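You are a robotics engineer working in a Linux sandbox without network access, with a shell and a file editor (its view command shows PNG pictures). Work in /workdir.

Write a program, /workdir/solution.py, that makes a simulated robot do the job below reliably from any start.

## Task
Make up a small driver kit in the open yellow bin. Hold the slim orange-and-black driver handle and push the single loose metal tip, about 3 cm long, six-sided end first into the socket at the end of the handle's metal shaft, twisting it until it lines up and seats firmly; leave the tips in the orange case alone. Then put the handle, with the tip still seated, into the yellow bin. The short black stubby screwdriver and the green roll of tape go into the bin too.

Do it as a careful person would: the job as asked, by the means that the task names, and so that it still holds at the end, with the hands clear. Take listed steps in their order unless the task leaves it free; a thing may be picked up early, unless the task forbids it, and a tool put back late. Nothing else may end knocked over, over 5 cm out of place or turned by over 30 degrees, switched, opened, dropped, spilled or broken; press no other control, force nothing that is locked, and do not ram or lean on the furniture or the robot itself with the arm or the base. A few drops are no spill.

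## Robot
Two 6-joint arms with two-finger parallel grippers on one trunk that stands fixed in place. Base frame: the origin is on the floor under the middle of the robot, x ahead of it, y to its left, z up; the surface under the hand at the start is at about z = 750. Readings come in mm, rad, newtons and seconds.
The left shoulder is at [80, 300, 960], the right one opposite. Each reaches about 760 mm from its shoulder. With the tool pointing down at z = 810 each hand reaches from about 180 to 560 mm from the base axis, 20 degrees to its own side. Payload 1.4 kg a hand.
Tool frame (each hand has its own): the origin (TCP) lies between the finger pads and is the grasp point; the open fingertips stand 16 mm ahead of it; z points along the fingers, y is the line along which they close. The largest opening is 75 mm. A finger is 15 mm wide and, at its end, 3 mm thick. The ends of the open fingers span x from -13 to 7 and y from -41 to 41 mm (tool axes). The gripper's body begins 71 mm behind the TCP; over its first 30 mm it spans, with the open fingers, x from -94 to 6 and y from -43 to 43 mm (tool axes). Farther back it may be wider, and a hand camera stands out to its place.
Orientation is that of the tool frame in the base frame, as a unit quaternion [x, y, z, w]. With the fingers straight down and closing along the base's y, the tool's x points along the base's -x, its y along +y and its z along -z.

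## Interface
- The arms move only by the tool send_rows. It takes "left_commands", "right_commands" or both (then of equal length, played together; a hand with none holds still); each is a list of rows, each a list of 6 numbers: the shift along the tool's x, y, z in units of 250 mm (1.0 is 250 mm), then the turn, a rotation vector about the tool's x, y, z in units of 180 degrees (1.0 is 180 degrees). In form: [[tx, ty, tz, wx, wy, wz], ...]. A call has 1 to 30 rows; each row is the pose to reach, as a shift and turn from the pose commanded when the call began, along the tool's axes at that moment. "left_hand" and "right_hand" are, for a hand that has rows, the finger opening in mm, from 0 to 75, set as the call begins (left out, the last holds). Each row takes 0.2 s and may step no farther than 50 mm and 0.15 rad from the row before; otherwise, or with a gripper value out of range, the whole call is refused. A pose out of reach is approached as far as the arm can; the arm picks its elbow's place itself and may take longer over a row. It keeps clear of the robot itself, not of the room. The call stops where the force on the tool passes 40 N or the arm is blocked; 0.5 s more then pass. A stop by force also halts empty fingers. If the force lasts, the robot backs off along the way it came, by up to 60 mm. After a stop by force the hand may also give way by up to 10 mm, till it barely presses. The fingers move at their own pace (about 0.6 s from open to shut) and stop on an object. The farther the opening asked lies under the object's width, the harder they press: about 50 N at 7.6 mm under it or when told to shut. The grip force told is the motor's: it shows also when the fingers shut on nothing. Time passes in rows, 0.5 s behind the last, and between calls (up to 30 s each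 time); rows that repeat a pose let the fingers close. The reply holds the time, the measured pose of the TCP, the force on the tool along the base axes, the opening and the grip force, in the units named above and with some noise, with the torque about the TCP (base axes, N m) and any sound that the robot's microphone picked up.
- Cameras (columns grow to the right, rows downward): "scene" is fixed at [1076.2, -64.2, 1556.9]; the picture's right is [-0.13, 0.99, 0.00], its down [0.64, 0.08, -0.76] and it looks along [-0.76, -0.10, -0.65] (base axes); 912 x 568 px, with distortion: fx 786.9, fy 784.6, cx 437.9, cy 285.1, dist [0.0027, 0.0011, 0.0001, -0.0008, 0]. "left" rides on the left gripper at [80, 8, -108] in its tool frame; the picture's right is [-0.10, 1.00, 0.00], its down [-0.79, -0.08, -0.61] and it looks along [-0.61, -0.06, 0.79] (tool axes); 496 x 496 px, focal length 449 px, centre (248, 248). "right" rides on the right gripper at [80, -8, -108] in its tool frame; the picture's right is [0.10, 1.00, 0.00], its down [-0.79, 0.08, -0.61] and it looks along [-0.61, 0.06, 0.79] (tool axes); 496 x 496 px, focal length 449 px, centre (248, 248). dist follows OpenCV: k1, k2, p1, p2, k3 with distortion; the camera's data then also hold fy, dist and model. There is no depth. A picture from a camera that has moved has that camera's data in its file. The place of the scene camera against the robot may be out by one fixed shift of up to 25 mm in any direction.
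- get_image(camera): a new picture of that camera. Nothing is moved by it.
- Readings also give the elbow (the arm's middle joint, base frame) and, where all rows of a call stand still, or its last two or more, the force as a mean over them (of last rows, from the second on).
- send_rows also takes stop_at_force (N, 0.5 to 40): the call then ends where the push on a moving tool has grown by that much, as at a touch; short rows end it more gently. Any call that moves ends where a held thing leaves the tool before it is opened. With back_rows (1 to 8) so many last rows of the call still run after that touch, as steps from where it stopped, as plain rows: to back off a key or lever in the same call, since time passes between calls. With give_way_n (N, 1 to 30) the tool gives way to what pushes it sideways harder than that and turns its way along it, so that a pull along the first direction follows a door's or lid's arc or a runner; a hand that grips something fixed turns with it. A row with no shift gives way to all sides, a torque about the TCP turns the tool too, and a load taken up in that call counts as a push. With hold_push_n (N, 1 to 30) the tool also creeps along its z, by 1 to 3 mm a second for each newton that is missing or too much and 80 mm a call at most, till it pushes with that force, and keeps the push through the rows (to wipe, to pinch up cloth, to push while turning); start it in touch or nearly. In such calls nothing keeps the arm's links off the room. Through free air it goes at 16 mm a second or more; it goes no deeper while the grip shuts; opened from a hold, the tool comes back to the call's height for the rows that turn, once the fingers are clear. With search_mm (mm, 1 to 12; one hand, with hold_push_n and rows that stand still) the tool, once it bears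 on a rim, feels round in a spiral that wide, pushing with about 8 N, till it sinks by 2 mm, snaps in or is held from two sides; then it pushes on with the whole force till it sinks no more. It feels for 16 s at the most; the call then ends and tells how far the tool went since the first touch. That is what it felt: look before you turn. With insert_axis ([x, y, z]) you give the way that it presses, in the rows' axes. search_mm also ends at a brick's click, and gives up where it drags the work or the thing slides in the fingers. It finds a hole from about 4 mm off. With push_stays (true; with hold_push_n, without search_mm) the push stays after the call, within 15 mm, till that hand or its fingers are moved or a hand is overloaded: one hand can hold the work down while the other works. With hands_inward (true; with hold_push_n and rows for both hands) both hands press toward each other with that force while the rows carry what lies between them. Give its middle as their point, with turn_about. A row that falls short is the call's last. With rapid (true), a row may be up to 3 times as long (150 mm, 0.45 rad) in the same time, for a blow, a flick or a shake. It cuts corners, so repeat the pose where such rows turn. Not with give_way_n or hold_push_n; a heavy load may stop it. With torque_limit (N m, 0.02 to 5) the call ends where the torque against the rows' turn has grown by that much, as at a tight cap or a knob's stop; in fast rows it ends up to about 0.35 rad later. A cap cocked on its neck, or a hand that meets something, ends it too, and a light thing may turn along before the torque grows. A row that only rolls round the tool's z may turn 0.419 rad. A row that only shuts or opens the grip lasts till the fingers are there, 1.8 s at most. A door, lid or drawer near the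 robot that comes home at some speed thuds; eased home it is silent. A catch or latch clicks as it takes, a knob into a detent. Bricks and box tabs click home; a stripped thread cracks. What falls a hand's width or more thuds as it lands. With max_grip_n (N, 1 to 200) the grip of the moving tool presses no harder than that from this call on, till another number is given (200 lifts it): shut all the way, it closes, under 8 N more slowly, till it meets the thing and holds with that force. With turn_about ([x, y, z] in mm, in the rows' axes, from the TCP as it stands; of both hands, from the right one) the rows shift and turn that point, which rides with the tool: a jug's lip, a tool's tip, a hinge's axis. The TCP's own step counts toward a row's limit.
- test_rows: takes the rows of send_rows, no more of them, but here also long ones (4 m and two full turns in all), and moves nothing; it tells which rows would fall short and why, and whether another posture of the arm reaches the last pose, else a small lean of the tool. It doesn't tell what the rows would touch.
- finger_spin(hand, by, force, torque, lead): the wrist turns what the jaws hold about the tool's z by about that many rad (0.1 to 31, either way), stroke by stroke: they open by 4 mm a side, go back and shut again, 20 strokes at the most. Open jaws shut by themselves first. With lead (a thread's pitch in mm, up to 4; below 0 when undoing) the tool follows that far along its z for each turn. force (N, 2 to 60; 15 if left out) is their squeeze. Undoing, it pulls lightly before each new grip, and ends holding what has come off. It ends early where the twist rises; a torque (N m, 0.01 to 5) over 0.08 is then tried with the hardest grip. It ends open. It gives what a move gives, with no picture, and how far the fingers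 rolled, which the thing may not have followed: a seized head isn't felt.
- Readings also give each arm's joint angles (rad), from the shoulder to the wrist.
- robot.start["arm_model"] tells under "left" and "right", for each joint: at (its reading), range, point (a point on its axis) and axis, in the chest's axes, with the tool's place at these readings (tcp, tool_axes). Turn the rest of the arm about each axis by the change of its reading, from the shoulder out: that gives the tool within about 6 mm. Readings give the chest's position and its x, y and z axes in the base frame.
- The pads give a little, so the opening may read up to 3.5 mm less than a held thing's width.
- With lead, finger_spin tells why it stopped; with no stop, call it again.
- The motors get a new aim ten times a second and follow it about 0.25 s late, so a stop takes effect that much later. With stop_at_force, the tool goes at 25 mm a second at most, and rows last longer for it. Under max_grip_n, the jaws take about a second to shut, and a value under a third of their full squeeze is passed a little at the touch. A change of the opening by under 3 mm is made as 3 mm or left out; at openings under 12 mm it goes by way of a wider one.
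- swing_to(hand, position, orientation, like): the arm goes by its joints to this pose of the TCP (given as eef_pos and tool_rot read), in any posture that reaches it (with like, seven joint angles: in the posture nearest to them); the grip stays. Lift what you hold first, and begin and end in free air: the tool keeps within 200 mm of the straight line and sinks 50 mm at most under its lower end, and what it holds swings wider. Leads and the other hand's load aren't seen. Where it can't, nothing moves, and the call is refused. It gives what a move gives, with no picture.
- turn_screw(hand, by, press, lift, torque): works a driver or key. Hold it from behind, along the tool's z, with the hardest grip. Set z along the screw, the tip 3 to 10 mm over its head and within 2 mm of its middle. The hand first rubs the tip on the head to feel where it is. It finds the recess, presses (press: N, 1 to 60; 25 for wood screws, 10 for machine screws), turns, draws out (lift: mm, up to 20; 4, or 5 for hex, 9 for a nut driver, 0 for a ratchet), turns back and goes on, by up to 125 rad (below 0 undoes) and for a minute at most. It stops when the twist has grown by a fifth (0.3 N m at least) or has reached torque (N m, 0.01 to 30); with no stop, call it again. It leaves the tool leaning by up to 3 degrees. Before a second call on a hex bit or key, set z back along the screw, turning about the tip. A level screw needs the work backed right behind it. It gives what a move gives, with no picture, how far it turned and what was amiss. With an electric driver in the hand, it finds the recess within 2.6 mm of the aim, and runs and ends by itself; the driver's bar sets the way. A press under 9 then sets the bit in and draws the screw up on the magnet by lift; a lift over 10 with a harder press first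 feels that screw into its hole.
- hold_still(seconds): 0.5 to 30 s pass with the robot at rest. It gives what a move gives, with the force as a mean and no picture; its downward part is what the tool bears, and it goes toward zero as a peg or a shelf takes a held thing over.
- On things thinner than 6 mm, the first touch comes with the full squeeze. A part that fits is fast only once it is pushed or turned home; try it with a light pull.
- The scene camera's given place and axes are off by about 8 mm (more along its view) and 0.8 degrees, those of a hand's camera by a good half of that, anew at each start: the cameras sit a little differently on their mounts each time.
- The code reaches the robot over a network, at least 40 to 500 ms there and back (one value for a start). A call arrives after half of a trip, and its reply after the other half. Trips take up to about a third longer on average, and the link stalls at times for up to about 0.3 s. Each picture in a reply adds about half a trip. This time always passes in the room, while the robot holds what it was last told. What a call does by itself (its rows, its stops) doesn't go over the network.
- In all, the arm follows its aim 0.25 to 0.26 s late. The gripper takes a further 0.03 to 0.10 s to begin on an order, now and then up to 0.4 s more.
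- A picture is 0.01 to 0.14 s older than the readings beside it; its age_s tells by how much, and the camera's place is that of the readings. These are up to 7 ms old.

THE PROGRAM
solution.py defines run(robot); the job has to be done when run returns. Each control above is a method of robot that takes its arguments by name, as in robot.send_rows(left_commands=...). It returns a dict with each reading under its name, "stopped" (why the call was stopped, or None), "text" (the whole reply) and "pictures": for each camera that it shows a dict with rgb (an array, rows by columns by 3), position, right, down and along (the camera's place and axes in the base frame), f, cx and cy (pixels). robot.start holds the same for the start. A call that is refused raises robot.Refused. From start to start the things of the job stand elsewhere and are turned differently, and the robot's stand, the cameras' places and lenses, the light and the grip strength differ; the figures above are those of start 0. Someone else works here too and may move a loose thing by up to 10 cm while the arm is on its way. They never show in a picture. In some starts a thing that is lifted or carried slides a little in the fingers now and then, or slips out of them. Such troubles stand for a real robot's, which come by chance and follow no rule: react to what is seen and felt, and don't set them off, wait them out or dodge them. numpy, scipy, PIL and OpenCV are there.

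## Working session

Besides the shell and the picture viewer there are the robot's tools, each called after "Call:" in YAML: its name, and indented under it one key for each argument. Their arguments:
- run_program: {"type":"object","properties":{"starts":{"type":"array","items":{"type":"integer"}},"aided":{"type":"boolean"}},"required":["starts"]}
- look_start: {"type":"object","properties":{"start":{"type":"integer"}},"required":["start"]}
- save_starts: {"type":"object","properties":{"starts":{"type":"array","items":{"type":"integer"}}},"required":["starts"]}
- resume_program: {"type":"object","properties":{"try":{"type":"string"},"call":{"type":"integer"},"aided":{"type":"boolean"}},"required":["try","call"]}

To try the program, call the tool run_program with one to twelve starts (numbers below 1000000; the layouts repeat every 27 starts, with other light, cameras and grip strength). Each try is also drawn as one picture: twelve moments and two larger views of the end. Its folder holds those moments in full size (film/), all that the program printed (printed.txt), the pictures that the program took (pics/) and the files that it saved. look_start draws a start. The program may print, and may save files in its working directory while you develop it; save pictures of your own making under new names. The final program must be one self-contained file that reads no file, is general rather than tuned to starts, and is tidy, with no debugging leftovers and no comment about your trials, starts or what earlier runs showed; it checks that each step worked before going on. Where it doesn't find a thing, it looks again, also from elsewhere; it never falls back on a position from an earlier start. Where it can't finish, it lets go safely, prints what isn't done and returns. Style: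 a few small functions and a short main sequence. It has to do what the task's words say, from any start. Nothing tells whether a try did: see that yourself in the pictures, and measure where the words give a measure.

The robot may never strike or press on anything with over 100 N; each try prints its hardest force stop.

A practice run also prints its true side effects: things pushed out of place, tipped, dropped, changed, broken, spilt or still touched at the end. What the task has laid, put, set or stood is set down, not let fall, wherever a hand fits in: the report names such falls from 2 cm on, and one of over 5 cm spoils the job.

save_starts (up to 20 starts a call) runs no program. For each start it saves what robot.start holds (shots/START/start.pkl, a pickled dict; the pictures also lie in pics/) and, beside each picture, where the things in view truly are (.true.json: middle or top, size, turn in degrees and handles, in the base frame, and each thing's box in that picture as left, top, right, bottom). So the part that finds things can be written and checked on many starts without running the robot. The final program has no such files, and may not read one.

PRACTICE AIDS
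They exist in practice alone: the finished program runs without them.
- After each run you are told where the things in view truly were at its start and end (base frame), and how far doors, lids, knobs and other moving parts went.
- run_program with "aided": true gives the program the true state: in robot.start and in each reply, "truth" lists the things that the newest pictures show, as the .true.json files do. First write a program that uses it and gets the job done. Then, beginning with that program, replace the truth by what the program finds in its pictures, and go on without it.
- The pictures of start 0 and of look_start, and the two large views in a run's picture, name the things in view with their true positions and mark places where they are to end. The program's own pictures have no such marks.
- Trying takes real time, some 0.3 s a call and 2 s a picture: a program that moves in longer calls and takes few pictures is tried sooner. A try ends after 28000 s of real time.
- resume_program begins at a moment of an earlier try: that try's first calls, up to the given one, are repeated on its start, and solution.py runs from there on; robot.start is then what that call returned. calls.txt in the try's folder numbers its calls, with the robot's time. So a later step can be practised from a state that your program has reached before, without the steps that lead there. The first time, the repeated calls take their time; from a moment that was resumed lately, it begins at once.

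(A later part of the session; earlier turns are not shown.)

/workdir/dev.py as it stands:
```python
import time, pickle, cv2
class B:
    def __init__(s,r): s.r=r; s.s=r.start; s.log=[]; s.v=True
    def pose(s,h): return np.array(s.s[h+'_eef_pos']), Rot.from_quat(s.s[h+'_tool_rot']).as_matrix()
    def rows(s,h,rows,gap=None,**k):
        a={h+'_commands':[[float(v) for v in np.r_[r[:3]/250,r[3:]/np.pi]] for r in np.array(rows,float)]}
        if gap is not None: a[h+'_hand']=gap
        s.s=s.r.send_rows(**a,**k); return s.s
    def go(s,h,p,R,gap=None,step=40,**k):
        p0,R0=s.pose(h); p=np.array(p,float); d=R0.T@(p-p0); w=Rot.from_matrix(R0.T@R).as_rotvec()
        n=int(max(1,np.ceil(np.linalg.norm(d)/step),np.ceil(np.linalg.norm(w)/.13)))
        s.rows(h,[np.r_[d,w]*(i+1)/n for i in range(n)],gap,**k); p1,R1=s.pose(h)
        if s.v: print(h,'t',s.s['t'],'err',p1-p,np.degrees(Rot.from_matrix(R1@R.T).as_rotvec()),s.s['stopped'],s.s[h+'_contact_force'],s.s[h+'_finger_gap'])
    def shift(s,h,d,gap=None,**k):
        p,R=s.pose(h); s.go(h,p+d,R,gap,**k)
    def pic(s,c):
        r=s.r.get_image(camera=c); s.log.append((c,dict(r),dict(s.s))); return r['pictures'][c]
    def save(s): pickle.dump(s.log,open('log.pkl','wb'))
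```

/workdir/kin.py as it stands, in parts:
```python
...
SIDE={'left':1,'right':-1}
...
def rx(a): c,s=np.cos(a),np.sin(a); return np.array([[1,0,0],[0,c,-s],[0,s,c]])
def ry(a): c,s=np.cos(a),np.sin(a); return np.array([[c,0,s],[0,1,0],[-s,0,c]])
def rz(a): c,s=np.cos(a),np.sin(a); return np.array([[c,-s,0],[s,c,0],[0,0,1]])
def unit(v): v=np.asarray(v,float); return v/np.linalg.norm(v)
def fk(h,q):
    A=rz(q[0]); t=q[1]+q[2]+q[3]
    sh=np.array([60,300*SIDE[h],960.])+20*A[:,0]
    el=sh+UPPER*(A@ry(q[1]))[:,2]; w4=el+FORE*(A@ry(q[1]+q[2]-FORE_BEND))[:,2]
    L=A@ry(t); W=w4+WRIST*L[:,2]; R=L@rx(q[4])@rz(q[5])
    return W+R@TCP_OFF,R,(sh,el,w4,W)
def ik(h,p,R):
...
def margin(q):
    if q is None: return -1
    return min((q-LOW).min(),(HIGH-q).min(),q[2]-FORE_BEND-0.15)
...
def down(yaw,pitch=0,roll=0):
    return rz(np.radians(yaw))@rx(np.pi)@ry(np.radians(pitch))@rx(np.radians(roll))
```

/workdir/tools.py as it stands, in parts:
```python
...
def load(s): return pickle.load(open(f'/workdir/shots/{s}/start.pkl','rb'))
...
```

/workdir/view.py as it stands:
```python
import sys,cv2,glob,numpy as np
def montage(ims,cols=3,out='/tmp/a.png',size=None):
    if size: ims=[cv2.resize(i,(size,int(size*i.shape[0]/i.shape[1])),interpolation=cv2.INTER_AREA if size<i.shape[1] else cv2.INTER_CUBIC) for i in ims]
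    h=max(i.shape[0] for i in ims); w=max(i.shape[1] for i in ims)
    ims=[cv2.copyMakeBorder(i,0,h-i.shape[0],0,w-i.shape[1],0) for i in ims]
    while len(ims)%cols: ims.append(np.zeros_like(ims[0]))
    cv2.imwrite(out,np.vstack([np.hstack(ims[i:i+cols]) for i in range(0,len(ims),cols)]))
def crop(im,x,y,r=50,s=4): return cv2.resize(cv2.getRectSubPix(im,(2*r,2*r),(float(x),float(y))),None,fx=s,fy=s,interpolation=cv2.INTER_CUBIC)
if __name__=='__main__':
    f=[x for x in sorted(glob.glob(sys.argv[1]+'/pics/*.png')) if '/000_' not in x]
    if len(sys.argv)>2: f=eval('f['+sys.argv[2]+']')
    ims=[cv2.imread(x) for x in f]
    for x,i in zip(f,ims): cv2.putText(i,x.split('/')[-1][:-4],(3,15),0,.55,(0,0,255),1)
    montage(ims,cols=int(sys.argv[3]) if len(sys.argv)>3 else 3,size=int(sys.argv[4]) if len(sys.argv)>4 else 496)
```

View /tmp/a.png

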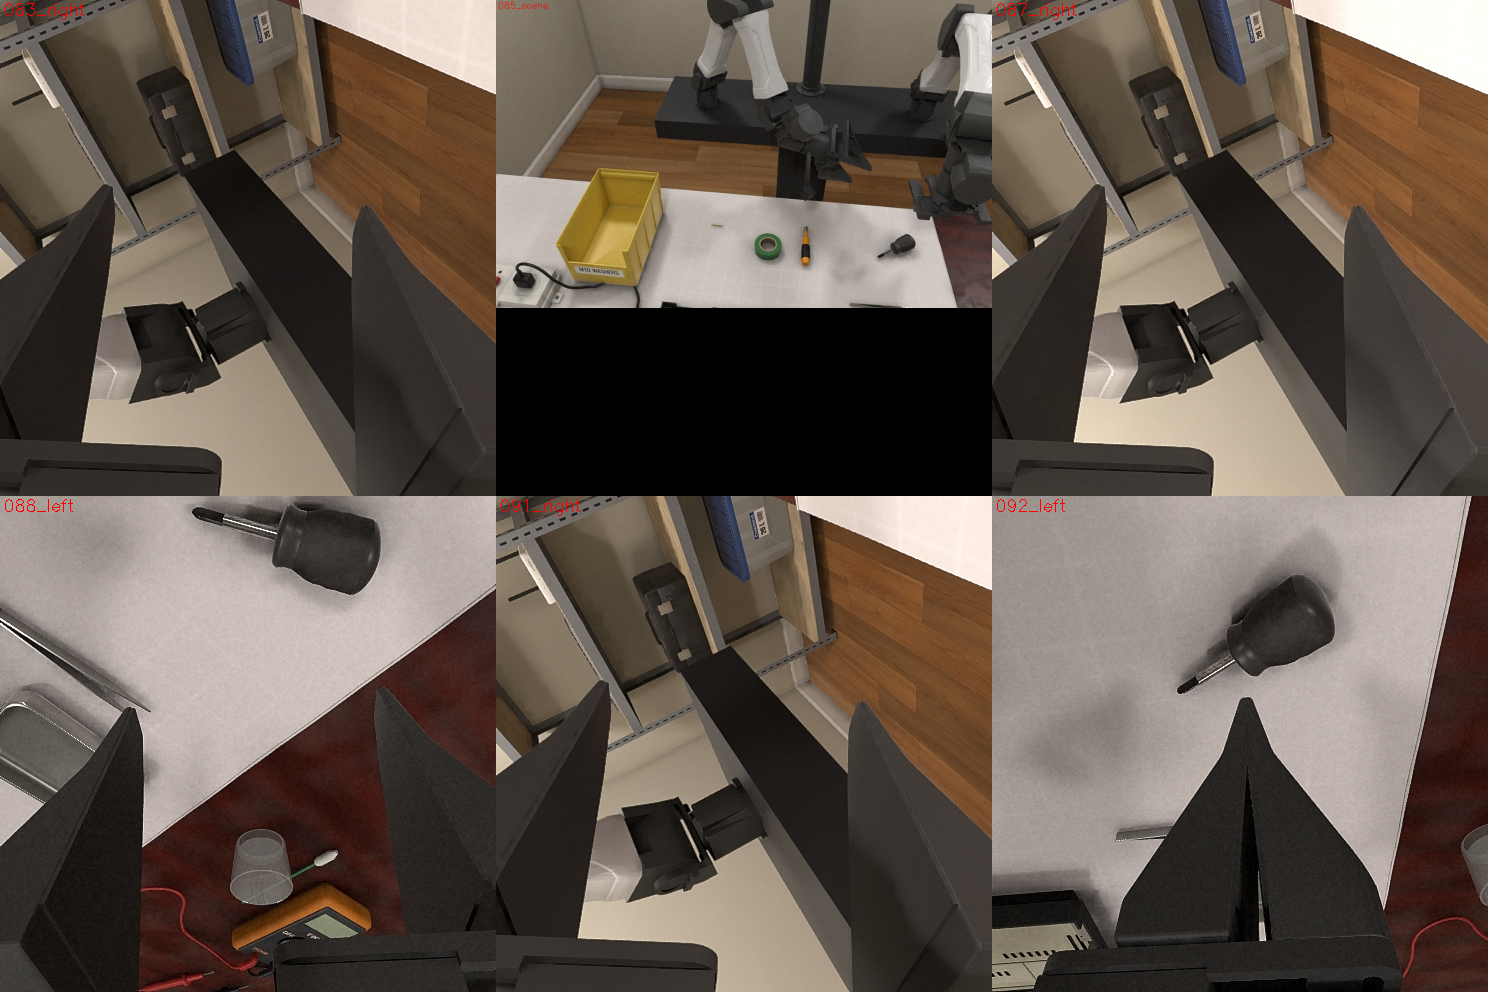

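```bash
cd /workdir; python3 -c "
from kin import *; from tools import *
for s in range(0,40,5):
    d=load(s)
    for h in SIDE:
        c=d['pictures'][h]; p=np.array(d[h+'_eef_pos']); R=Rot.from_quat(d[h+'_tool_rot']).as_matrix()
        print(s,h,R.T@(c['position']-p),R.T@c['along'],R.T@c['right'],c['f'],c['cx'],c['cy'],c['rgb'].shape,c.get('dist'))
    c=d['pictures']['scene']; print(c['f'],c['rgb'].shape,c.get('dist'),c.get('model'))
"
cat >> dev.py <<'E'
_out=open('out.txt','w')
_print=print
def print(*a): _print(*a,file=_out,flush=True)
def rel(p0,R0,p,R): return np.r_[R0.T@(p-p0),Rot.from_matrix(R0.T@R).as_rotvec()]
E
cat > exp.py <<'E'
def run(robot):
    b=B(robot); h='right'
    # side view of the left fingers
    b.go('left',[420,120,850],down(180),gap=20)
    b.go('right',[400,-150,900],down(260))
    for i in range(2): b.go('right',[400,-20,830],down(270,-35))
    b.pic('right')
    b.go('right',[400,-120,900],down(270,-35))
    b.pic('right')
    b.go('left',[400,300,900],down(180))
    b.go('right',[400,-100,900],down(200))
    P=np.array([400,0,880.]); F=down(180,0,40)
    for i in range(3): b.go('right',P,F)
    print(b.s['right_joint angles'])
    rng=np.random.default_rng(0)
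    def trial(name,mk):
        E=[]; tot=np.zeros(3)
        for i in range(9):
            d=rng.uniform(-.6,.6,3) if i else np.zeros(3); tot+=d
            p0,R0=b.pose(h); q=ik(h,p0,R0)
            rows=[rel(p0,R0,*fk(h,q+dq)[:2])+np.r_[d,0,0,0] for dq in mk(q)]
            b.rows(h,rows); p,R=b.pose(h)
            if i==0: pa,Ra=p,R
            E.append(np.r_[Ra.T@(p-pa)-tot,np.degrees(Rot.from_matrix(Ra.T@R).as_rotvec())])
        print(name,'std',np.std(E[1:],0),'mean',np.mean(E[1:],0)); print(np.array(E)[:,:3].T)
    D=np.array([1,1,-1,1,1,1])*np.array([.025,.025,.025,.04,.04,.04])
    trial('back fast',lambda q:[D,D,0*D])
    trial('back slow',lambda q:[D,D]+[D*k for k in np.linspace(.8,0,5)])
    trial('back ease',lambda q:[D,D]+[D*k for k in (.5,.25,.12,.05,0,0)])
    trial('dither',lambda q:[D*(-1)**i*k for i,k in enumerate(np.linspace(1,0,12))])
    trial('dither long',lambda q:[D*(-1)**(i//2)*k for i,k in enumerate(np.repeat(np.linspace(.7,0,14),2))])
    def ax(q):
        p,R,_=fk(h,q); return [ik(h,p-R[:,0]*s,R)-q for s in (15,15,12,9,6,3,0)]
    trial('axial',ax)
    b.save()
E
cat kin.py dev.py exp.py > solution.py
```

```text
0 left [  79.33    7.16 -107.97] [-0.61 -0.06  0.79] [-0.1  1.  -0. ] 449.4 248.0 248.0 (496, 496, 3) None
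0 right [  79.2    -8.39 -107.41] [-0.61  0.06  0.79] [ 0.1  1.  -0. ] 449.4 248.0 248.0 (496, 496, 3) None
786.9 (568, 912, 3) [ 0.  0.  0. -0.  0.] radial
5 left [  81.16    8.18 -107.31] [-0.61 -0.06  0.79] [-0.1  1.  -0. ] 449.4 248.0 248.0 (496, 496, 3) None
5 right [  80.04   -7.31 -107.74] [-0.61  0.06  0.79] [ 0.1  1.  -0. ] 449.4 248.0 248.0 (496, 496, 3) None
771.2 (568, 912, 3) [ 0.  0.  0. -0.  0.] radial
10 left [  79.06    8.28 -108.25] [-0.61 -0.06  0.79] [-0.1  1.  -0. ] 449.4 248.0 248.0 (496, 496, 3) None
10 right [  78.95   -7.65 -107.83] [-0.61  0.06  0.79] [0.1 1.  0. ] 449.4 248.0 248.0 (496, 496, 3) None
534.5 (568, 912, 3) [ 0.  0.  0. -0.  0.] radial
15 left [  79.18    7.86 -108.15] [-0.61 -0.06  0.79] [-0.09  1.    0.  ] 449.4 248.0 248.0 (496, 496, 3) None
15 right [  79.08   -8.12 -107.56] [-0.61  0.06  0.79] [0.1 1.  0. ] 449.4 248.0 248.0 (496, 496, 3) None
786.9 (568, 912, 3) [ 0.  0.  0. -0.  0.] radial
20 left [  79.82    7.25 -108.39] [-0.61 -0.06  0.79] [-0.1  1.   0. ] 449.4 248.0 248.0 (496, 496, 3) None
20 right [  80.04   -8.84 -107.72] [-0.61  0.06  0.79] [ 0.1  1.  -0. ] 449.4 248.0 248.0 (496, 496, 3) None
786.9 (568, 912, 3) [ 0.  0.  0. -0.  0.] radial
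25 left [  79.93    8.15 -108.23] [-0.61 -0.06  0.79] [-0.1  1.  -0. ] 449.4 248.0 248.0 (496, 496, 3) None
25 right [  79.87   -6.94 -107.88] [-0.61  0.06  0.79] [0.1 1.  0. ] 449.4 248.0 248.0 (496, 496, 3) None
548.2 (568, 912, 3) [ 0.  0.  0. -0.  0.] radial
30 left [  79.1     7.71 -108.39] [-0.61 -0.06  0.79] [-0.1  1.   0. ] 449.4 248.0 248.0 (496, 496, 3) None
30 right [  79.01   -8.02 -107.38] [-0.61  0.06  0.79] [ 0.1  1.  -0. ] 449.4 248.0 248.0 (496, 496, 3) None
725.8 (568, 912, 3) [ 0.  0.  0. -0.  0.] radial
35 left [  79.49    7.22 -108.05] [-0.61 -0.06  0.79] [-0.1  1.  -0. ] 449.4 248.0 248.0 (496, 496, 3) None
35 right [  79.32   -8.33 -107.32] [-0.61  0.06  0.79] [0.1 1.  0. ] 449.4 248.0 248.0 (496, 496, 3) None
786.9 (568, 912, 3) [ 0.  0.  0. -0.  0.] radial
```

Call:
run_program:
  starts: [0]

```text
start 0: the program ran to its end; ended at 163 s after 66 calls; force stops 0; side effects: none; picture: runs/005_start0/film.png
truly, at the start (base frame, mm): bit handle middle [470.0, 0.0, 759.0], turned -90.0 degrees; parts bin middle [507.0, -428.0, 816.0], turned 91.0 degrees; insulating tape middle [485.0, -86.0, 759.0], turned -180.0 degrees; stubby screwdriver middle [458.0, 200.0, 766.0], turned -57.0 degrees; T10 star bit middle [430.0, -215.0, 752.0], turned -90.0 degrees; tweezers leg middle [602.0, 153.0, 754.0], turned to -0.0 degrees (shut 0.0, open 6.0); small plastic cup middle [650.0, 380.0, 772.0], turned 90.0 degrees; tweezers middle [608.0, 156.0, 754.0], turned 90.0 degrees; steel parts dish middle [680.0, 200.0, 759.0], turned 86.0 degrees; soldering iron plug middle [665.0, -570.0, 807.0], turned 90.0 degrees; soldering iron cord middle [781.0, -377.0, 778.0]; disc drive tray middle [783.0, -404.0, 764.0], slid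 to 0.0 (shut 0.0, open 95.0); laptop bottom shell middle [781.0, -117.0, 775.0], turned 90.0 degrees; disc drive middle [794.0, -407.0, 765.0], turned 97.0 degrees; palm rest middle [802.0, -411.0, 756.0], turned 90.0 degrees; laptop display middle [796.0, -131.0, 758.0], turned 90.0 degrees
truly, at the end (base frame, mm): bit handle middle [470.0, 0.0, 759.0], turned -90.0 degrees; parts bin middle [507.0, -428.0, 816.0], turned 91.0 degrees; insulating tape middle [485.0, -86.0, 759.0], turned -180.0 degrees; stubby screwdriver middle [458.0, 200.0, 766.0], turned -57.0 degrees; T10 star bit middle [430.0, -215.0, 752.0], turned -90.0 degrees; tweezers leg middle [602.0, 153.0, 754.0], turned to -0.0 degrees (shut 0.0, open 6.0); small plastic cup middle [650.0, 380.0, 772.0], turned 90.0 degrees; tweezers middle [608.0, 156.0, 754.0], turned 90.0 degrees; steel parts dish middle [680.0, 200.0, 759.0], turned 86.0 degrees; laptop bottom shell middle [781.0, -117.0, 775.0], turned 90.0 degrees; laptop display middle [796.0, -131.0, 758.0], turned 90.0 degrees
truly, parts that move: tweezers leg turns from 0 (shut) to 6 (open) degrees: -0 at the start, -0 to -0 on the way, -0 at the end; disc drive tray slides from 0 (shut) to 95 (open) mm: 0 at the start, 0 to 0 on the way, 0 at the end
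```

```bash
cd /workdir; tail -n +9 runs/005_start0/out.txt; python3 view.py runs/005_start0 : 2 650
```

```text
right t 17.3 err [  0.4 -59.6  16.7] [24.18  3.51 12.01] None [-8.0, -6.9, -2.5] 74.9
right t 18.3 err [  0.6 -59.2  16.3] [23.85  3.13 11.65] None [-6.8, -6.6, -1.7] 74.9
[0.667, 0.958, 0.0, 0.785, 1.534, 1.817, 0.471]
back fast std [4.09 1.13 3.43 1.35 0.23 0.1 ] mean [4.6  1.02 4.93 1.96 0.08 0.26]
[[ 0.   -0.16 -1.68  0.56  5.37  8.86  9.29  7.1   7.45]
 [ 0.   -0.27 -0.25 -0.45  1.74  2.39  2.43  1.6   0.97]
 [ 0.    0.5   0.39  0.97  6.28  9.15  7.81  7.06  7.32]]
back slow std [1.39 0.5  0.89 0.51 0.17 0.19] mean [ 1.42  1.26 -0.5   0.91 -0.27  0.35]
[[ 0.   -1.6   0.69  1.63  2.27  1.41  3.56  2.03  1.32]
 [ 0.    0.46  0.49  1.4   1.4   1.51  1.28  1.54  2.01]
 [ 0.   -1.8  -0.96 -0.58  1.25 -0.13  0.27 -0.92 -1.13]]
back ease std [2.69 1.24 1.32 1.06 0.24 0.21] mean [ 3.9   1.15  2.83  1.03 -0.03 -0.01]
[[ 0.    1.02  0.14  2.22  3.9   4.    4.2   7.06  8.65]
 [ 0.   -0.61 -0.13  0.37  0.88  1.04  1.81  2.66  3.19]
 [ 0.    2.2   1.3   2.19  1.8   2.91  2.5   5.67  4.04]]
dither std [0.29 0.41 1.   0.12 0.12 0.07] mean [-0.1  -0.15 -0.47 -0.03  0.03  0.07]
[[ 0.    0.17  0.12 -0.24 -0.1  -0.02  0.05 -0.8  -0.01]
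 [ 0.    0.2  -0.23 -0.8  -0.53 -0.2  -0.07  0.63 -0.2 ]
 [ 0.    1.64 -0.03 -0.83 -1.31 -0.41 -1.74 -1.17  0.14]]
dither long std [0.35 0.19 0.56 0.11 0.08 0.18] mean [-0.09 -1.02 -1.13  0.17 -0.    0.25]
[[ 0.   -0.05  0.44  0.08  0.29 -0.02 -0.62 -0.33 -0.53]
 [ 0.   -1.23 -1.04 -1.   -1.12 -0.87 -0.59 -1.19 -1.08]
 [ 0.   -1.49 -1.24 -0.98 -1.31 -0.8  -0.67 -0.28 -2.27]]
axial std [6.88 1.11 2.15 0.31 0.49 0.11] mean [-16.36  -1.18   5.8   -0.64  -0.79   0.22]
[[  0.    -6.05  -8.67 -11.37 -14.96 -18.17 -21.23 -24.14 -26.32]
 [  0.     0.17  -0.09  -0.25  -1.    -0.65  -2.13  -2.77  -2.69]
 [  0.     2.68   3.05   4.84   5.02   8.3    6.18   7.59   8.71]]
```

View /tmp/a.png

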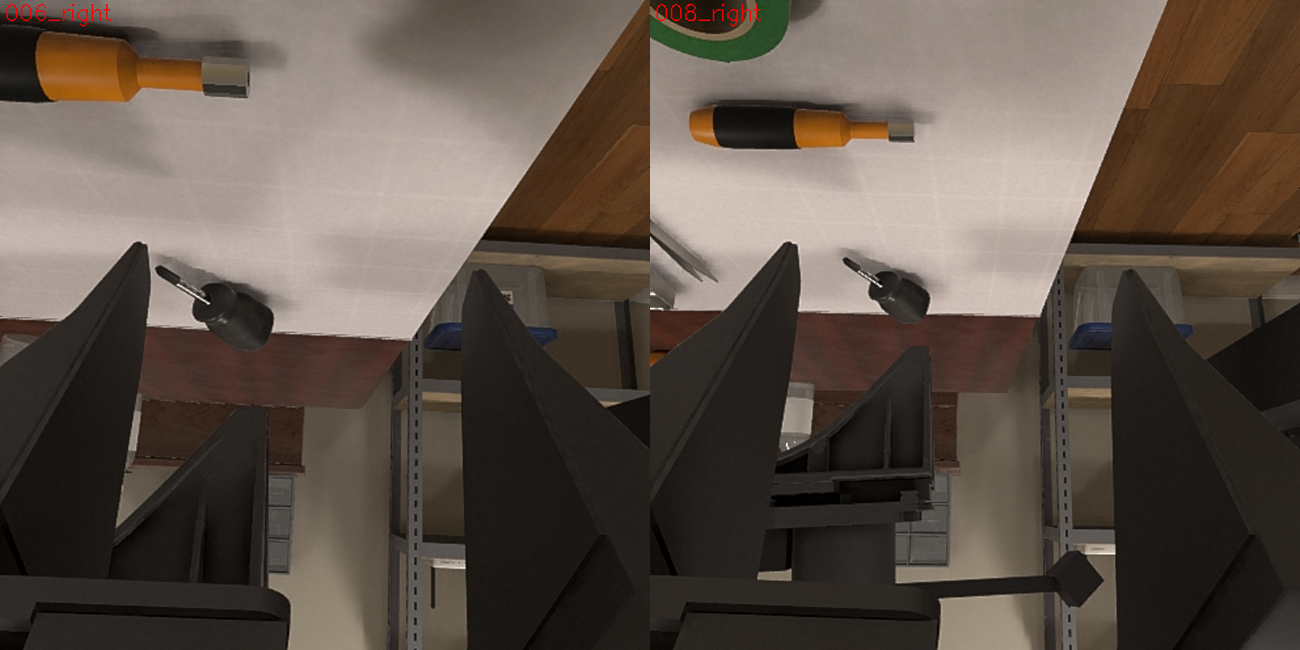

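```bash
cd /workdir; cat > /tmp/s.py <<'E'
import sys; sys.path.insert(0,'/workdir')
from kin import *
from scipy.optimize import differential_evolution
def cfg(v,phi,pb=0,ph=-20):
    x,y,z,az,el,ro=v; P=np.array([x,y,z])
    F=down(az,el,ro)   # x = u, z = right approach
    RR=F@ry(np.radians(pb)); pR=P-F[:,0]*16-RR[:,2]*14
    G=F@rx(np.radians(phi))@rz(np.pi)
    RL=G@ry(np.radians(ph)); pL=P-G[:,0]*48-RL[:,2]*7
    return (pR,RR),(pL,RL)
def hit(v,p,R):
    c=p+R@[80,0,-108]; d=unit(v[:3]-c); return c+d*(750-c[2])/min(d[2],-1e-3), np.degrees(np.arcsin(-d[2]))
for ph in (-20,0):
 for phi in (60,-60,90,-90):
    def cost(v):
        m=9
        for t in (-10,0,10):
            a,b=cfg(v,phi+t,0,ph); qa,qb=ik('right',*a),ik('left',*b); m=min(m,margin(qa),margin(qb))
            if m<0: return -m
        a,b=cfg(v,phi,0,ph)
        for h,(p,R) in (('right',a),('left',b)):
            H,e=hit(v,p,R); m=min(m,(H[0]-330)/100+.3,(620-H[0])/100+.3,(280-H[1])/100+.3,(H[1]+130)/100+.3,(e-25)/30, ((p+R@[80,0,-108])[2]-810)/50, ((p+R@[-94,0,-71])[2]-820)/50)
        return -m
    r=differential_evolution(cost,[(280,560),(-100,250),(810,1000),(-60,200),(-50,50),(-90,90)],seed=1,maxiter=150,popsize=15,tol=1e-3,polish=False)
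    a,b=cfg(r.x,phi,0,ph); qa,qb=ik('right',*a),ik('left',*b)
    print(ph,phi,r.x,round(-r.fun,2),'\n  R',qa,'z',a[1][:,2],hit(r.x,*a)[0],'\n  L',qb,'z',b[1][:,2],hit(r.x,*b)[0])
E
python3 /tmp/s.py
```

```text
-20 60 [401.57 -14.89 835.8  -59.98 -23.5   -1.56] 0.45 
  R [ 0.66  0.75  1.29  1.08 -0.41 -1.44] z [-0.22  0.33 -0.92] [345.35  75.83 750.  ] 
  L [-1.07  1.14  1.03  0.81 -0.93  0.47] z [ 0.75  0.3  -0.59] [508.9  -19.92 750.  ]
-20 -60 [375.73  86.05 810.07 -43.63  -4.27  31.14] 0.71 
  R [ 1.02  0.6   1.83  0.17  0.05 -1.35] z [ 0.31  0.42 -0.85] [370.71 143.51 750.  ] 
  L [-0.42  0.79  1.48  0.75  0.55  0.2 ] z [-0.11 -0.52 -0.85] [389.52  30.04 750.  ]
-20 90 [355.86 -81.27 810.07 199.9   -3.27 -52.3 ] 0.18 
  R [ 0.26  0.79  1.64  0.77 -0.91 -0.15] z [-0.24  0.76 -0.61] [382.33  15.38 750.  ] 
  L [-0.92  0.52  2.08  0.01  0.48  1.88] z [-0.09 -0.64 -0.76] [ 318.33 -141.54  750.  ]
-20 -90 [359.36 103.45 826.36 -34.35  -8.27  41.1 ] 0.38 
  R [ 1.02  0.5   2.04 -0.12 -0.07 -1.44] z [ 0.28  0.6  -0.75] [342.59 205.62 750.  ] 
  L [-0.27  0.81  1.54  0.79  0.85  0.11] z [-0.19 -0.73 -0.66] [376.24   1.3  750.  ]
0 60 [346.16 -99.96 810.32 200.    -3.67 -44.65] 0.39 
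  R [ 0.26  0.69  1.74  0.74 -0.78 -0.13] z [-0.2   0.68 -0.71] [372.41 -23.72 750.  ] 
  L [-1.15  0.69  1.62  0.56 -0.04  1.65] z [ 0.15 -0.23 -0.96] [ 339.24 -119.82  750.  ]
0 -60 [347.1   96.45 853.33 -55.67  25.38  47.84] 0.75 
  R [ 1.29  0.71  1.8   0.07  0.77 -1.31] z [ 0.77  0.18 -0.61] [410.14 167.53 750.  ] 
  L [-0.54  0.38  1.8   0.65  0.38  0.42] z [ 0.06 -0.46 -0.88] [374.7    5.49 750.  ]
0 90 [345.28 -39.04 811.08 199.94   8.03 -44.67] 0.35 
  R [ 0.4   0.88  1.45  0.9  -0.79  0.07] z [-0.33  0.63 -0.7 ] [357.47  24.14 750.  ] 
  L [-0.96  0.35  2.44 -0.41  0.28  1.66] z [ 0.15 -0.7  -0.7 ] [ 335.17 -113.    750.  ]
0 -90 [350.34  86.41 824.53 -40.53  15.56  53.24] 0.48 
  R [ 1.2   0.61  2.23 -0.59  0.43 -1.58] z [ 0.64  0.5  -0.58] [377.2  172.96 750.  ] 
  L [-0.4   0.73  1.48  0.89  0.69  0.39] z [-0.23 -0.59 -0.77] [348.01   4.22 750.  ]
```

```bash
cd /workdir; cat > /tmp/t.py <<'E'
import sys; sys.path.insert(0,'/workdir')
from kin import *; from tools import *; from view import *
ims=[]
for s in range(0,40,4):
    d=load(s)
    for h,pts in (('right',((108,190),(368,210))),('left',((131,212),(381,192)))):
        for x,y in pts: ims.append(crop(d['pictures'][h]['rgb'][:,:,::-1],x,y,40,2))
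montage(ims,cols=8)
for c,r,s in pickle.load(open('runs/003_start0/log.pkl','rb')):
    if c=='scene': continue
    h=c; c=r['pictures'][h]; p=np.array(s[h+'_eef_pos']); R=Rot.from_quat(s[h+'_tool_rot']).as_matrix()
    print(h,R.T@(c['position']-p),np.round(R.T@c['along'],4).tolist(),np.round(R.T@c['right'],4).tolist())
E
python3 /tmp/t.py
```

```text
right [  79.47   -8.34 -107.68] [-0.6088, 0.0603, 0.7909] [0.0984, 0.9952, -0.0002]
right [  79.94   -8.86 -107.88] [-0.6098, 0.06, 0.7903] [0.0977, 0.9952, -0.0001]
right [  80.12   -8.27 -108.02] [-0.6107, 0.0585, 0.7898] [0.0979, 0.9952, 0.0019]
left [  79.15    7.56 -107.82] [-0.6094, -0.0589, 0.7906] [-0.0988, 0.9951, -0.0019]
left [  79.25    7.32 -107.87] [-0.609, -0.0606, 0.7909] [-0.0999, 0.9951, -0.0006]
```

View /tmp/a.png

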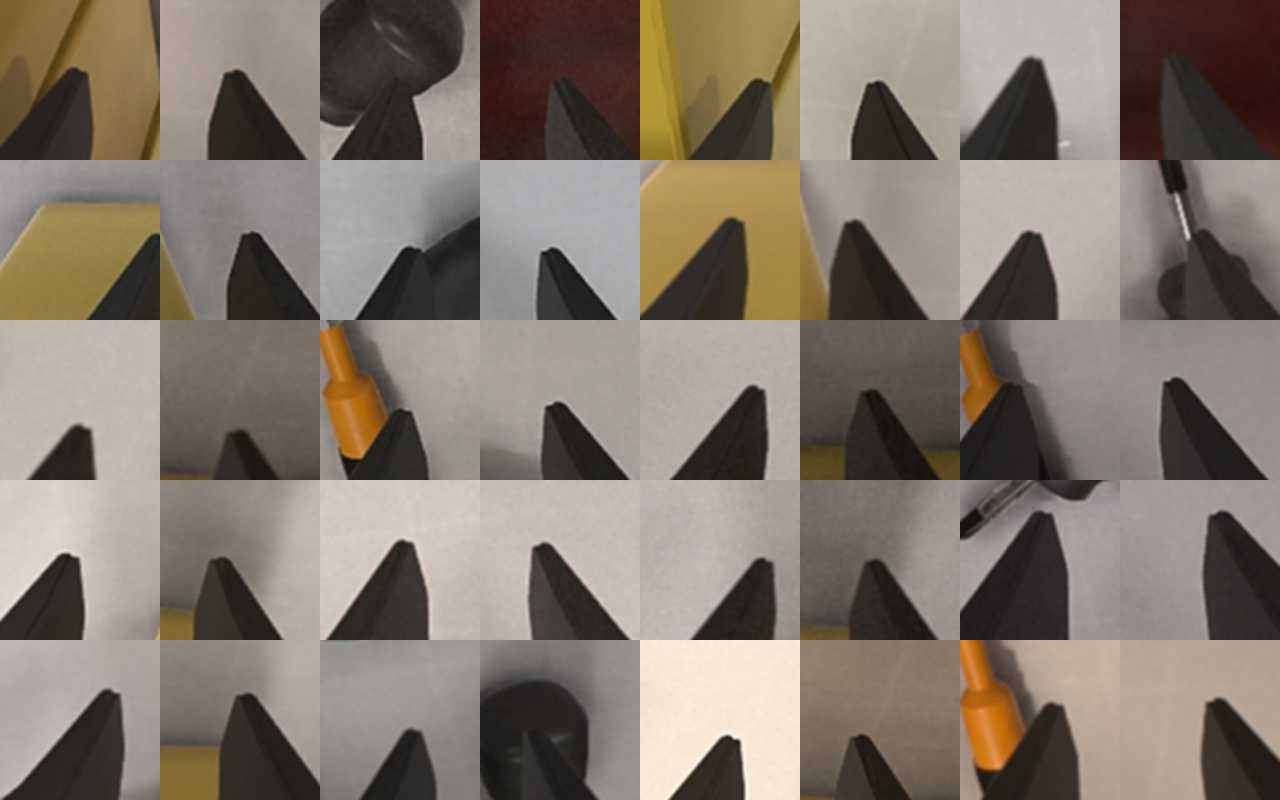

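```bash
cd /workdir; cat > vis.py <<'E'
import cv2
def mount(h):
    p=np.array([79.5,8.0*SIDE[h],-108.0]); a=unit(-p); r=unit(np.cross(a,[0,0,1.]))
    r=r*np.sign(r[1]); return p,np.c_[r,np.cross(a,r),a]
def tips(gray):
    g=cv2.GaussianBlur(gray.astype(np.float32),(0,0),.8); out=[]
    for x0,x1 in ((50,200),(296,446)):
        w=g[120:290,x0:x1]; lo,hi=np.percentile(w[-25:],15),np.percentile(w[:60],50)
        n,lab=cv2.connectedComponents((w<(lo+hi)/2).astype(np.uint8))
        ids=np.bincount(lab[-1],minlength=2); ids[0]=0
        ys,xs=np.nonzero(lab==ids.argmax())
        if not len(ys): return None
        top=ys.min(); out.append([x0+xs[ys<=top+3].mean(),120+top-.5])
    return np.array(out)
E
cat kin.py vis.py > /tmp/lib.py; cd /tmp; python3 -c "
import sys; sys.path.insert(0,'/workdir')
from lib import *; from tools import *
print(mount('right'))
for h in SIDE:
    A=[]
    for s in range(40):
        t=tips(load(s)['pictures'][h]['rgb'].mean(2))
        if t is None: continue
        d=t[1]-t[0]; A.append([*t.mean(0),np.hypot(*d),np.degrees(np.arctan2(d[1],d[0]))])
    A=np.array(A); A=A[(abs(A[:,3]+4.6*SIDE[h])<2.5)&(abs(A[:,2]-250)<30)]; print(h,len(A),A.mean(0),A.std(0))
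    p,R=mount(h)
    for x in (6,):
        u=(np.array([[x,-39,16],[x,39,16.]])-p)@R; t=u[:,:2]/u[:,2:]*449.4+247.5; d=t[1]-t[0]; print(t.mean(0),np.hypot(*d),np.degrees(np.arctan2(d[1],d[0])))
"
```

```text
(array([  79.5,   -8. , -108. ]), array([[ 0.1 , -0.8 , -0.59],
       [ 0.99,  0.08,  0.06],
       [-0.  , -0.59,  0.8 ]]))
left 5 [251.4  188.7  253.4   -4.98] [8.74 7.61 8.88 0.43]
[247.58 202.55] 243.699571548986 -4.965509323569852
right 32 [246.43 194.59 244.11   4.98] [8.6  9.34 8.22 0.29]
[247.42 202.55] 243.69957154898603 4.965509323569851
```

```bash
cd /workdir; cat > vis.py <<'E'
import cv2
F_HAND=449.4
def mount(h):
    s=SIDE[h]; a=unit([-.6095,-.06*s,.7905]); r=unit(np.cross(a,[0,0,1.]))
    r=r*np.sign(r[1]); return np.array([79.5,8.0*s,-108.0]),np.c_[r,np.cross(a,r),a]
def tips(gray):
    g=cv2.GaussianBlur(gray.astype(np.float32),(0,0),.8); out=[]
    for x0,x1 in ((50,200),(296,446)):
        w=g[120:290,x0:x1]; lo,hi=np.percentile(w[-25:],15),np.percentile(w[:60],50)
        n,lab=cv2.connectedComponents((w<(lo+hi)/2).astype(np.uint8))
        ids=np.bincount(lab[-1],minlength=2); ids[0]=0
        ys,xs=np.nonzero(lab==ids.argmax())
        if not len(ys): return None
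        top=ys.min(); out.append([x0+xs[ys<=top+3].mean(),120+top-.5])
    return np.array(out)
def calib(h,gray):
    t=tips(gray); p,R=mount(h); rays=np.c_[(t-247.5)/F_HAND,[1,1]]@R.T; rays/=rays[:,2:]
    depth=78/(rays[1,1]-rays[0,1]); return np.array([6,0,16])-rays.mean(0)*depth,R
def on_plane(cam,pose,uv,z):
    p,R=pose; c=p+R@cam[0]; rays=np.c_[(np.atleast_2d(uv)-247.5)/F_HAND,np.ones(len(np.atleast_2d(uv)))]@(R@cam[1]).T
    return c+rays*((z-c[2])/rays[:,2:])
def proj(cam,X):
    u=(np.atleast_2d(X)-cam[0])@cam[1]; return u[:,:2]/u[:,2:]*F_HAND+247.5
def warm(rgb):
    f=cv2.GaussianBlur(rgb.astype(np.float32),(0,0),.7); w=np.median(f[:200].reshape(-1,3),0); f=f/w
    return (f[...,0]-f[...,2])/(f[...,0]+f[...,2]+.1),f
def blob_near(mask,cam,pose,z,near):
    n,lab,st,ce=cv2.connectedComponentsWithStats(mask.astype(np.uint8))
    k=min([i for i in range(1,n) if st[i,4]>150],key=lambda i:np.linalg.norm(on_plane(cam,pose,ce[i],z)[0,:2]-near[:2]))
    ys,xs=np.nonzero(lab==k); return on_plane(cam,pose,np.c_[xs,ys],z)
def axis(P):
    m=P.mean(0); a=np.linalg.svd(P-m,full_matrices=False)[2][0]; s=(P-m)@a
    lo,hi=np.percentile(s,[.3,99.7]); c=m+a*(lo+hi)/2
    if lo+hi>0: a=-a
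    return c,a,hi-lo
E
cat > exp.py <<'E'
def tr(b,name):
    for t in b.r.get_image(camera='scene')['truth']:
        if name in t['name']: return t
def cfg(P,az,el,ro,phi,ph=-20,reach=16):
    F=down(az,el,ro); RR=F; pR=P-F[:,0]*reach-RR[:,2]*14
    G=F@rx(np.radians(phi))@rz(np.pi)
    RL=G@ry(np.radians(ph)); pL=P-G[:,0]*48-RL[:,2]*7
    return (pR,RR),(pL,RL)
def run(robot):
    b=B(robot); T={t['name']:t for t in robot.start['truth']}
    h='right'; c=np.array(T['T10 star bit']['centre'])
    b.go(h,c+[0,0,160],down(150)); b.go(h,c+[0,0,150],down(92)); b.go(h,c+[0,0,50],down(92)); b.go(h,c+[0,0,45],down(92))
    im=b.pic(h)['rgb']; cam={h:calib(h,im.mean(2))}; print(cam[h][0])
    def bit(z=752):
        w,f=warm(im); P=blob_near((w>.12),cam[h],b.pose(h),z,c); r=axis(P); print('bit',r); return r
    c,a,L=bit(); R=down(np.degrees(np.arctan2(a[1],a[0]))); g=c-a*3
    b.go(h,g+[0,0,28],R,gap=24); b.go(h,g+[0,0,26],R)
    im=b.pic(h)['rgb']; c,a,L=bit(); R=down(np.degrees(np.arctan2(a[1],a[0]))); g=c-a*3
    b.go(h,g+[0,0,2],R,step=5,stop_at_force=6); print(b.s['text'][:200]); print('z',b.pose(h)[0])
    im=b.pic(h)['rgb']; c,a,L=bit(b.pose(h)[0][2]-14); print('in tool',b.pose(h)[1].T@(c-b.pose(h)[0]))
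    b.rows(h,[np.zeros(6)]*4,gap=0); print(b.s['right_finger_gap'],b.s['right_finger_force'])
    b.pic(h); b.shift(h,[0,0,30],step=10); b.pic(h); b.shift(h,[0,0,130]); print(b.s['right_finger_gap'])
    h='left'; c=np.array(T['bit handle']['centre']); R=down(180,-20)
    b.go(h,c+[-10,0,130],R); b.go(h,c+[-10,0,50],R); b.go(h,c+[-10,0,45],R)
    im=b.pic(h)['rgb']; cam[h]=calib(h,im.mean(2)); print(cam[h][0])
    w,f=warm(im); P=blob_near(w>.3,cam[h],b.pose(h),759,c-[20,0,0]); print('orange',axis(P))
    m,a,L=axis(P); g=np.array([m[0]+12,m[1],759])
    b.go(h,g+[0,0,25],R,gap=45); b.go(h,g+[0,0,22],R); b.go(h,g+[0,0,-6],R,step=5,stop_at_force=6); print('z',b.pose(h)[0])
    b.rows(h,[np.zeros(6)]*4,gap=0); print(b.s['left_finger_gap'],b.s['left_finger_force'])
    b.pic(h); b.shift(h,[0,0,100]); b.pic(h)
    P=np.array([370,90,850.]); (pR,RR),(pL,RL)=cfg(P,-40,0,40,-80); u=RR[:,0]
    b.go('left',[450,150,900],down(160,-20)); b.go('left',pL,RL); b.go('left',pL,RL)
    b.go('right',[330,-150,930],down(180)); b.go('right',[320,-100,930],down(280,0,20))
    b.go('right',pR-u*30-RR[:,2]*80,RR); b.go('right',pR-u*30,RR); b.go('right',pR-u*20,RR)
    b.pic('right'); b.pic('left'); b.pic('scene')
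    pickle.dump(cam,open('cam.pkl','wb'))
    b.save()
E
cat kin.py vis.py dev.py exp.py > solution.py
```

```text
(no output)
```

Call:
run_program:
  starts: [0]
  aided: true

```text
start 0: the program ran to its end; ended at 49 s after 37 calls; force stops 0; side effects: bit is still touched; picture: runs/006_start0/film.png
truly, at the start (base frame, mm): bit handle middle [470.0, 0.0, 759.0], turned -90.0 degrees; parts bin middle [507.0, -428.0, 816.0], turned 91.0 degrees; insulating tape middle [485.0, -86.0, 759.0], turned -180.0 degrees; stubby screwdriver middle [458.0, 200.0, 766.0], turned -57.0 degrees; T10 star bit middle [430.0, -215.0, 752.0], turned -90.0 degrees; tweezers leg middle [602.0, 153.0, 754.0], turned to -0.0 degrees (shut 0.0, open 6.0); small plastic cup middle [650.0, 380.0, 772.0], turned 90.0 degrees; tweezers middle [608.0, 156.0, 754.0], turned 90.0 degrees; steel parts dish middle [680.0, 200.0, 759.0], turned 86.0 degrees; soldering iron plug middle [665.0, -570.0, 807.0], turned 90.0 degrees; soldering iron cord middle [781.0, -377.0, 778.0]; disc drive tray middle [783.0, -404.0, 764.0], slid to 0.0 (shut 0.0, open 95.0); laptop bottom shell middle [781.0, -117.0, 775.0], turned 90.0 degrees; disc drive middle [794.0, -407.0, 765.0], turned 97.0 degrees; palm rest middle [802.0, -411.0, 756.0], turned 90.0 degrees; laptop display middle [796.0, -131.0, 758.0], turned 90.0 degrees
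truly, at the end (base frame, mm): bit handle middle [470.0, 2.0, 759.0], turned -89.0 degrees; parts bin middle [507.0, -428.0, 816.0], turned 91.0 degrees; insulating tape middle [485.0, -86.0, 759.0], turned -180.0 degrees; stubby screwdriver middle [458.0, 200.0, 766.0], turned -57.0 degrees; T10 star bit middle [337.0, 116.0, 852.0], turned -128.0 degrees; tweezers leg middle [602.0, 153.0, 754.0], turned to -0.0 degrees (shut 0.0, open 6.0); tweezers middle [608.0, 156.0, 754.0], turned 90.0 degrees; laptop bottom shell middle [781.0, -117.0, 775.0], turned 90.0 degrees; laptop display middle [796.0, -131.0, 758.0], turned 90.0 degrees
truly, parts that move: tweezers leg turns from 0 (shut) to 6 (open) degrees: -0 at the start, -0 to -0 on the way, -0 at the end; disc drive tray slides from 0 (shut) to 95 (open) mm: 0 at the start, 0 to 0 on the way, 0 at the end; bit case lid turns from 0 (shut) to 180 (open) degrees: 180 at the start, 180 to 180 on the way, 180 at the end
```

```bash
cd /workdir; cat runs/006_start0/out.txt | cut -c1-170; python3 view.py runs/006_start0 : 4 380
```

```text
right t 1.8 err [-1.1 -1.7  1.5] [-0.2 -0.3  0.2] None [-5.1, -1.1, -1.5] 74.9
right t 4.2 err [ 0.7  2.4 -4.7] [-0.18  0.81  0.27] None [5.1, 1.4, 0.7] 74.9
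right t 5.6 err [2.5 1.6 8. ] [ 0.26 -1.05 -0.06] None [-1.0, -0.1, 2.8] 74.9
right t 6.6 err [-0.2  0.6 -0.1] [ 0.08 -0.08 -0.22] None [-0.1, -0.8, 1.3] 74.9
[ 75.81  -3.96 -99.98]
bit (array([ 424.65, -212.7 ,  752.  ]), array([-0.07,  1.  ,  0.  ]), np.float64(27.74979623480318))
right t 8.6 err [ 0.03 -0.81 -0.3 ] [ 0.16  0.01 -0.27] None [0.2, 0.9, 1.1] 24.6
right t 9.6 err [-0.47 -0.81 -0.1 ] [0.08 0.08 0.05] None [-0.8, 0.7, 2.3] 24.6
bit (array([ 424.69, -211.91,  752.  ]), array([-0.07,  1.  ,  0.  ]), np.float64(27.94728397573423))
right t 12.0 err [ 0.3 -0.5 10.2] [0.16 0.17 0.03] stopped in row 5 (right hand): the force on the tool changed by as much as was asked; the commanded pose now lies on th
t: 12.0
left_eef_pos: [396.1, 297.7, 886.0]
left_tool_rot: [0.005, 1.0, -0.003, -0.003]
left_contact_force: [0.2, 0.3, 0.1]
left_moment: [-0.01, 0.03, 0.01]
left_finger_gap: 74.9
left_finger_force: 0.
z [ 425.2 -215.4  764.2]
bit (array([ 425.18, -211.74,  750.2 ]), array([-0.08,  1.  , -0.  ]), np.float64(28.675046834348812))
in tool [ 3.61  0.28 14.01]
3.1 49.5
right t 16.1 err [-3.  -0.2 -6.6] [-0.1   0.56  0.08] None [0.6, 0.6, -2.1] 3.1
right t 18.1 err [0.6 0.5 0. ] [0.   0.   0.08] None [0.9, -1.0, -1.5] 3.1
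3.1
left t 20.6 err [-0.2 -0.6  4. ] [-0.5  -0.28 -0.44] None [1.2, 0.7, 0.3] 74.9
left t 22.0 err [ 1.  -1.3  4.4] [-0.23 -0.28 -0.04] None [-2.6, 2.1, 2.3] 74.9
left t 23.0 err [-0.2  0.8 -0.7] [0.09 0.08 0.13] None [2.9, -0.9, 1.8] 74.9
[ 55.52  10.13 -84.7 ]
orange (array([477.15,   8.96, 759.  ]), array([ 1.  , -0.01,  0.  ]), np.float64(43.86346835404285))
left t 24.9 err [-4.15  4.44 -5.2 ] [0.96 0.66 0.52] None [-4.9, 2.6, 0.7] 44.9
left t 25.9 err [ 1.75 -1.16  0.4 ] [-0.04 -0.39  0.23] None [-5.6, 4.4, 0.6] 44.9
left t 27.1 err [ 0.65 -1.26 27.3 ] [ 0.09 -0.15  0.13] stopped in row 2 (left hand): the force on the tool changed by as much as was asked; the commanded pose now lies o
z [489.8   7.7 780.3]
0.0 38.2
left t 31.0 err [ -3.5   1.7 -20.8] [ 1.55  2.09 -0.19] None [-4.9, 3.1, -3.1] 0.0
left t 33.0 err [ 3.5 -0.8  7.9] [-1.02 -0.75  0.43] None [7.4, -3.2, 1.3] 0.0
left t 35.0 err [-3.35  1.08  3.86] [ 0.36 -0.76 -0.08] None [-2.7, 0.9, 0.9] 0.0
left t 36.0 err [ 0.75 -0.92  0.86] [ 0.11 -0.14  0.01] None [-4.5, 0.0, 0.3] 0.0
right t 39.2 err [ 0.8  0.1 -2.2] [ 0.11  0.34 -0.34] None [2.7, 1.5, 0.3] 3.1
right t 42.9 err [-1.4  0.3  0.2] [-0.11  0.38 -0.21] None [3.4, 2.7, 0.6] 3.1
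right t 45.1 err [-0.02 -2.68  5.09] [ 0.64 -0.98 -0.09] None [-0.6, -3.8, 0.9] 3.1
right t 46.5 err [-3.68 -2.07 -3.42] [-0.97  0.55  0.52] None [-2.3, -5.7, 0.7] 3.1
right t 47.5 err [-0.24  2.75 -0.02] [-0.07 -0.18 -0.18] None [-1.6, -1.2, -0.4] 3.1
```

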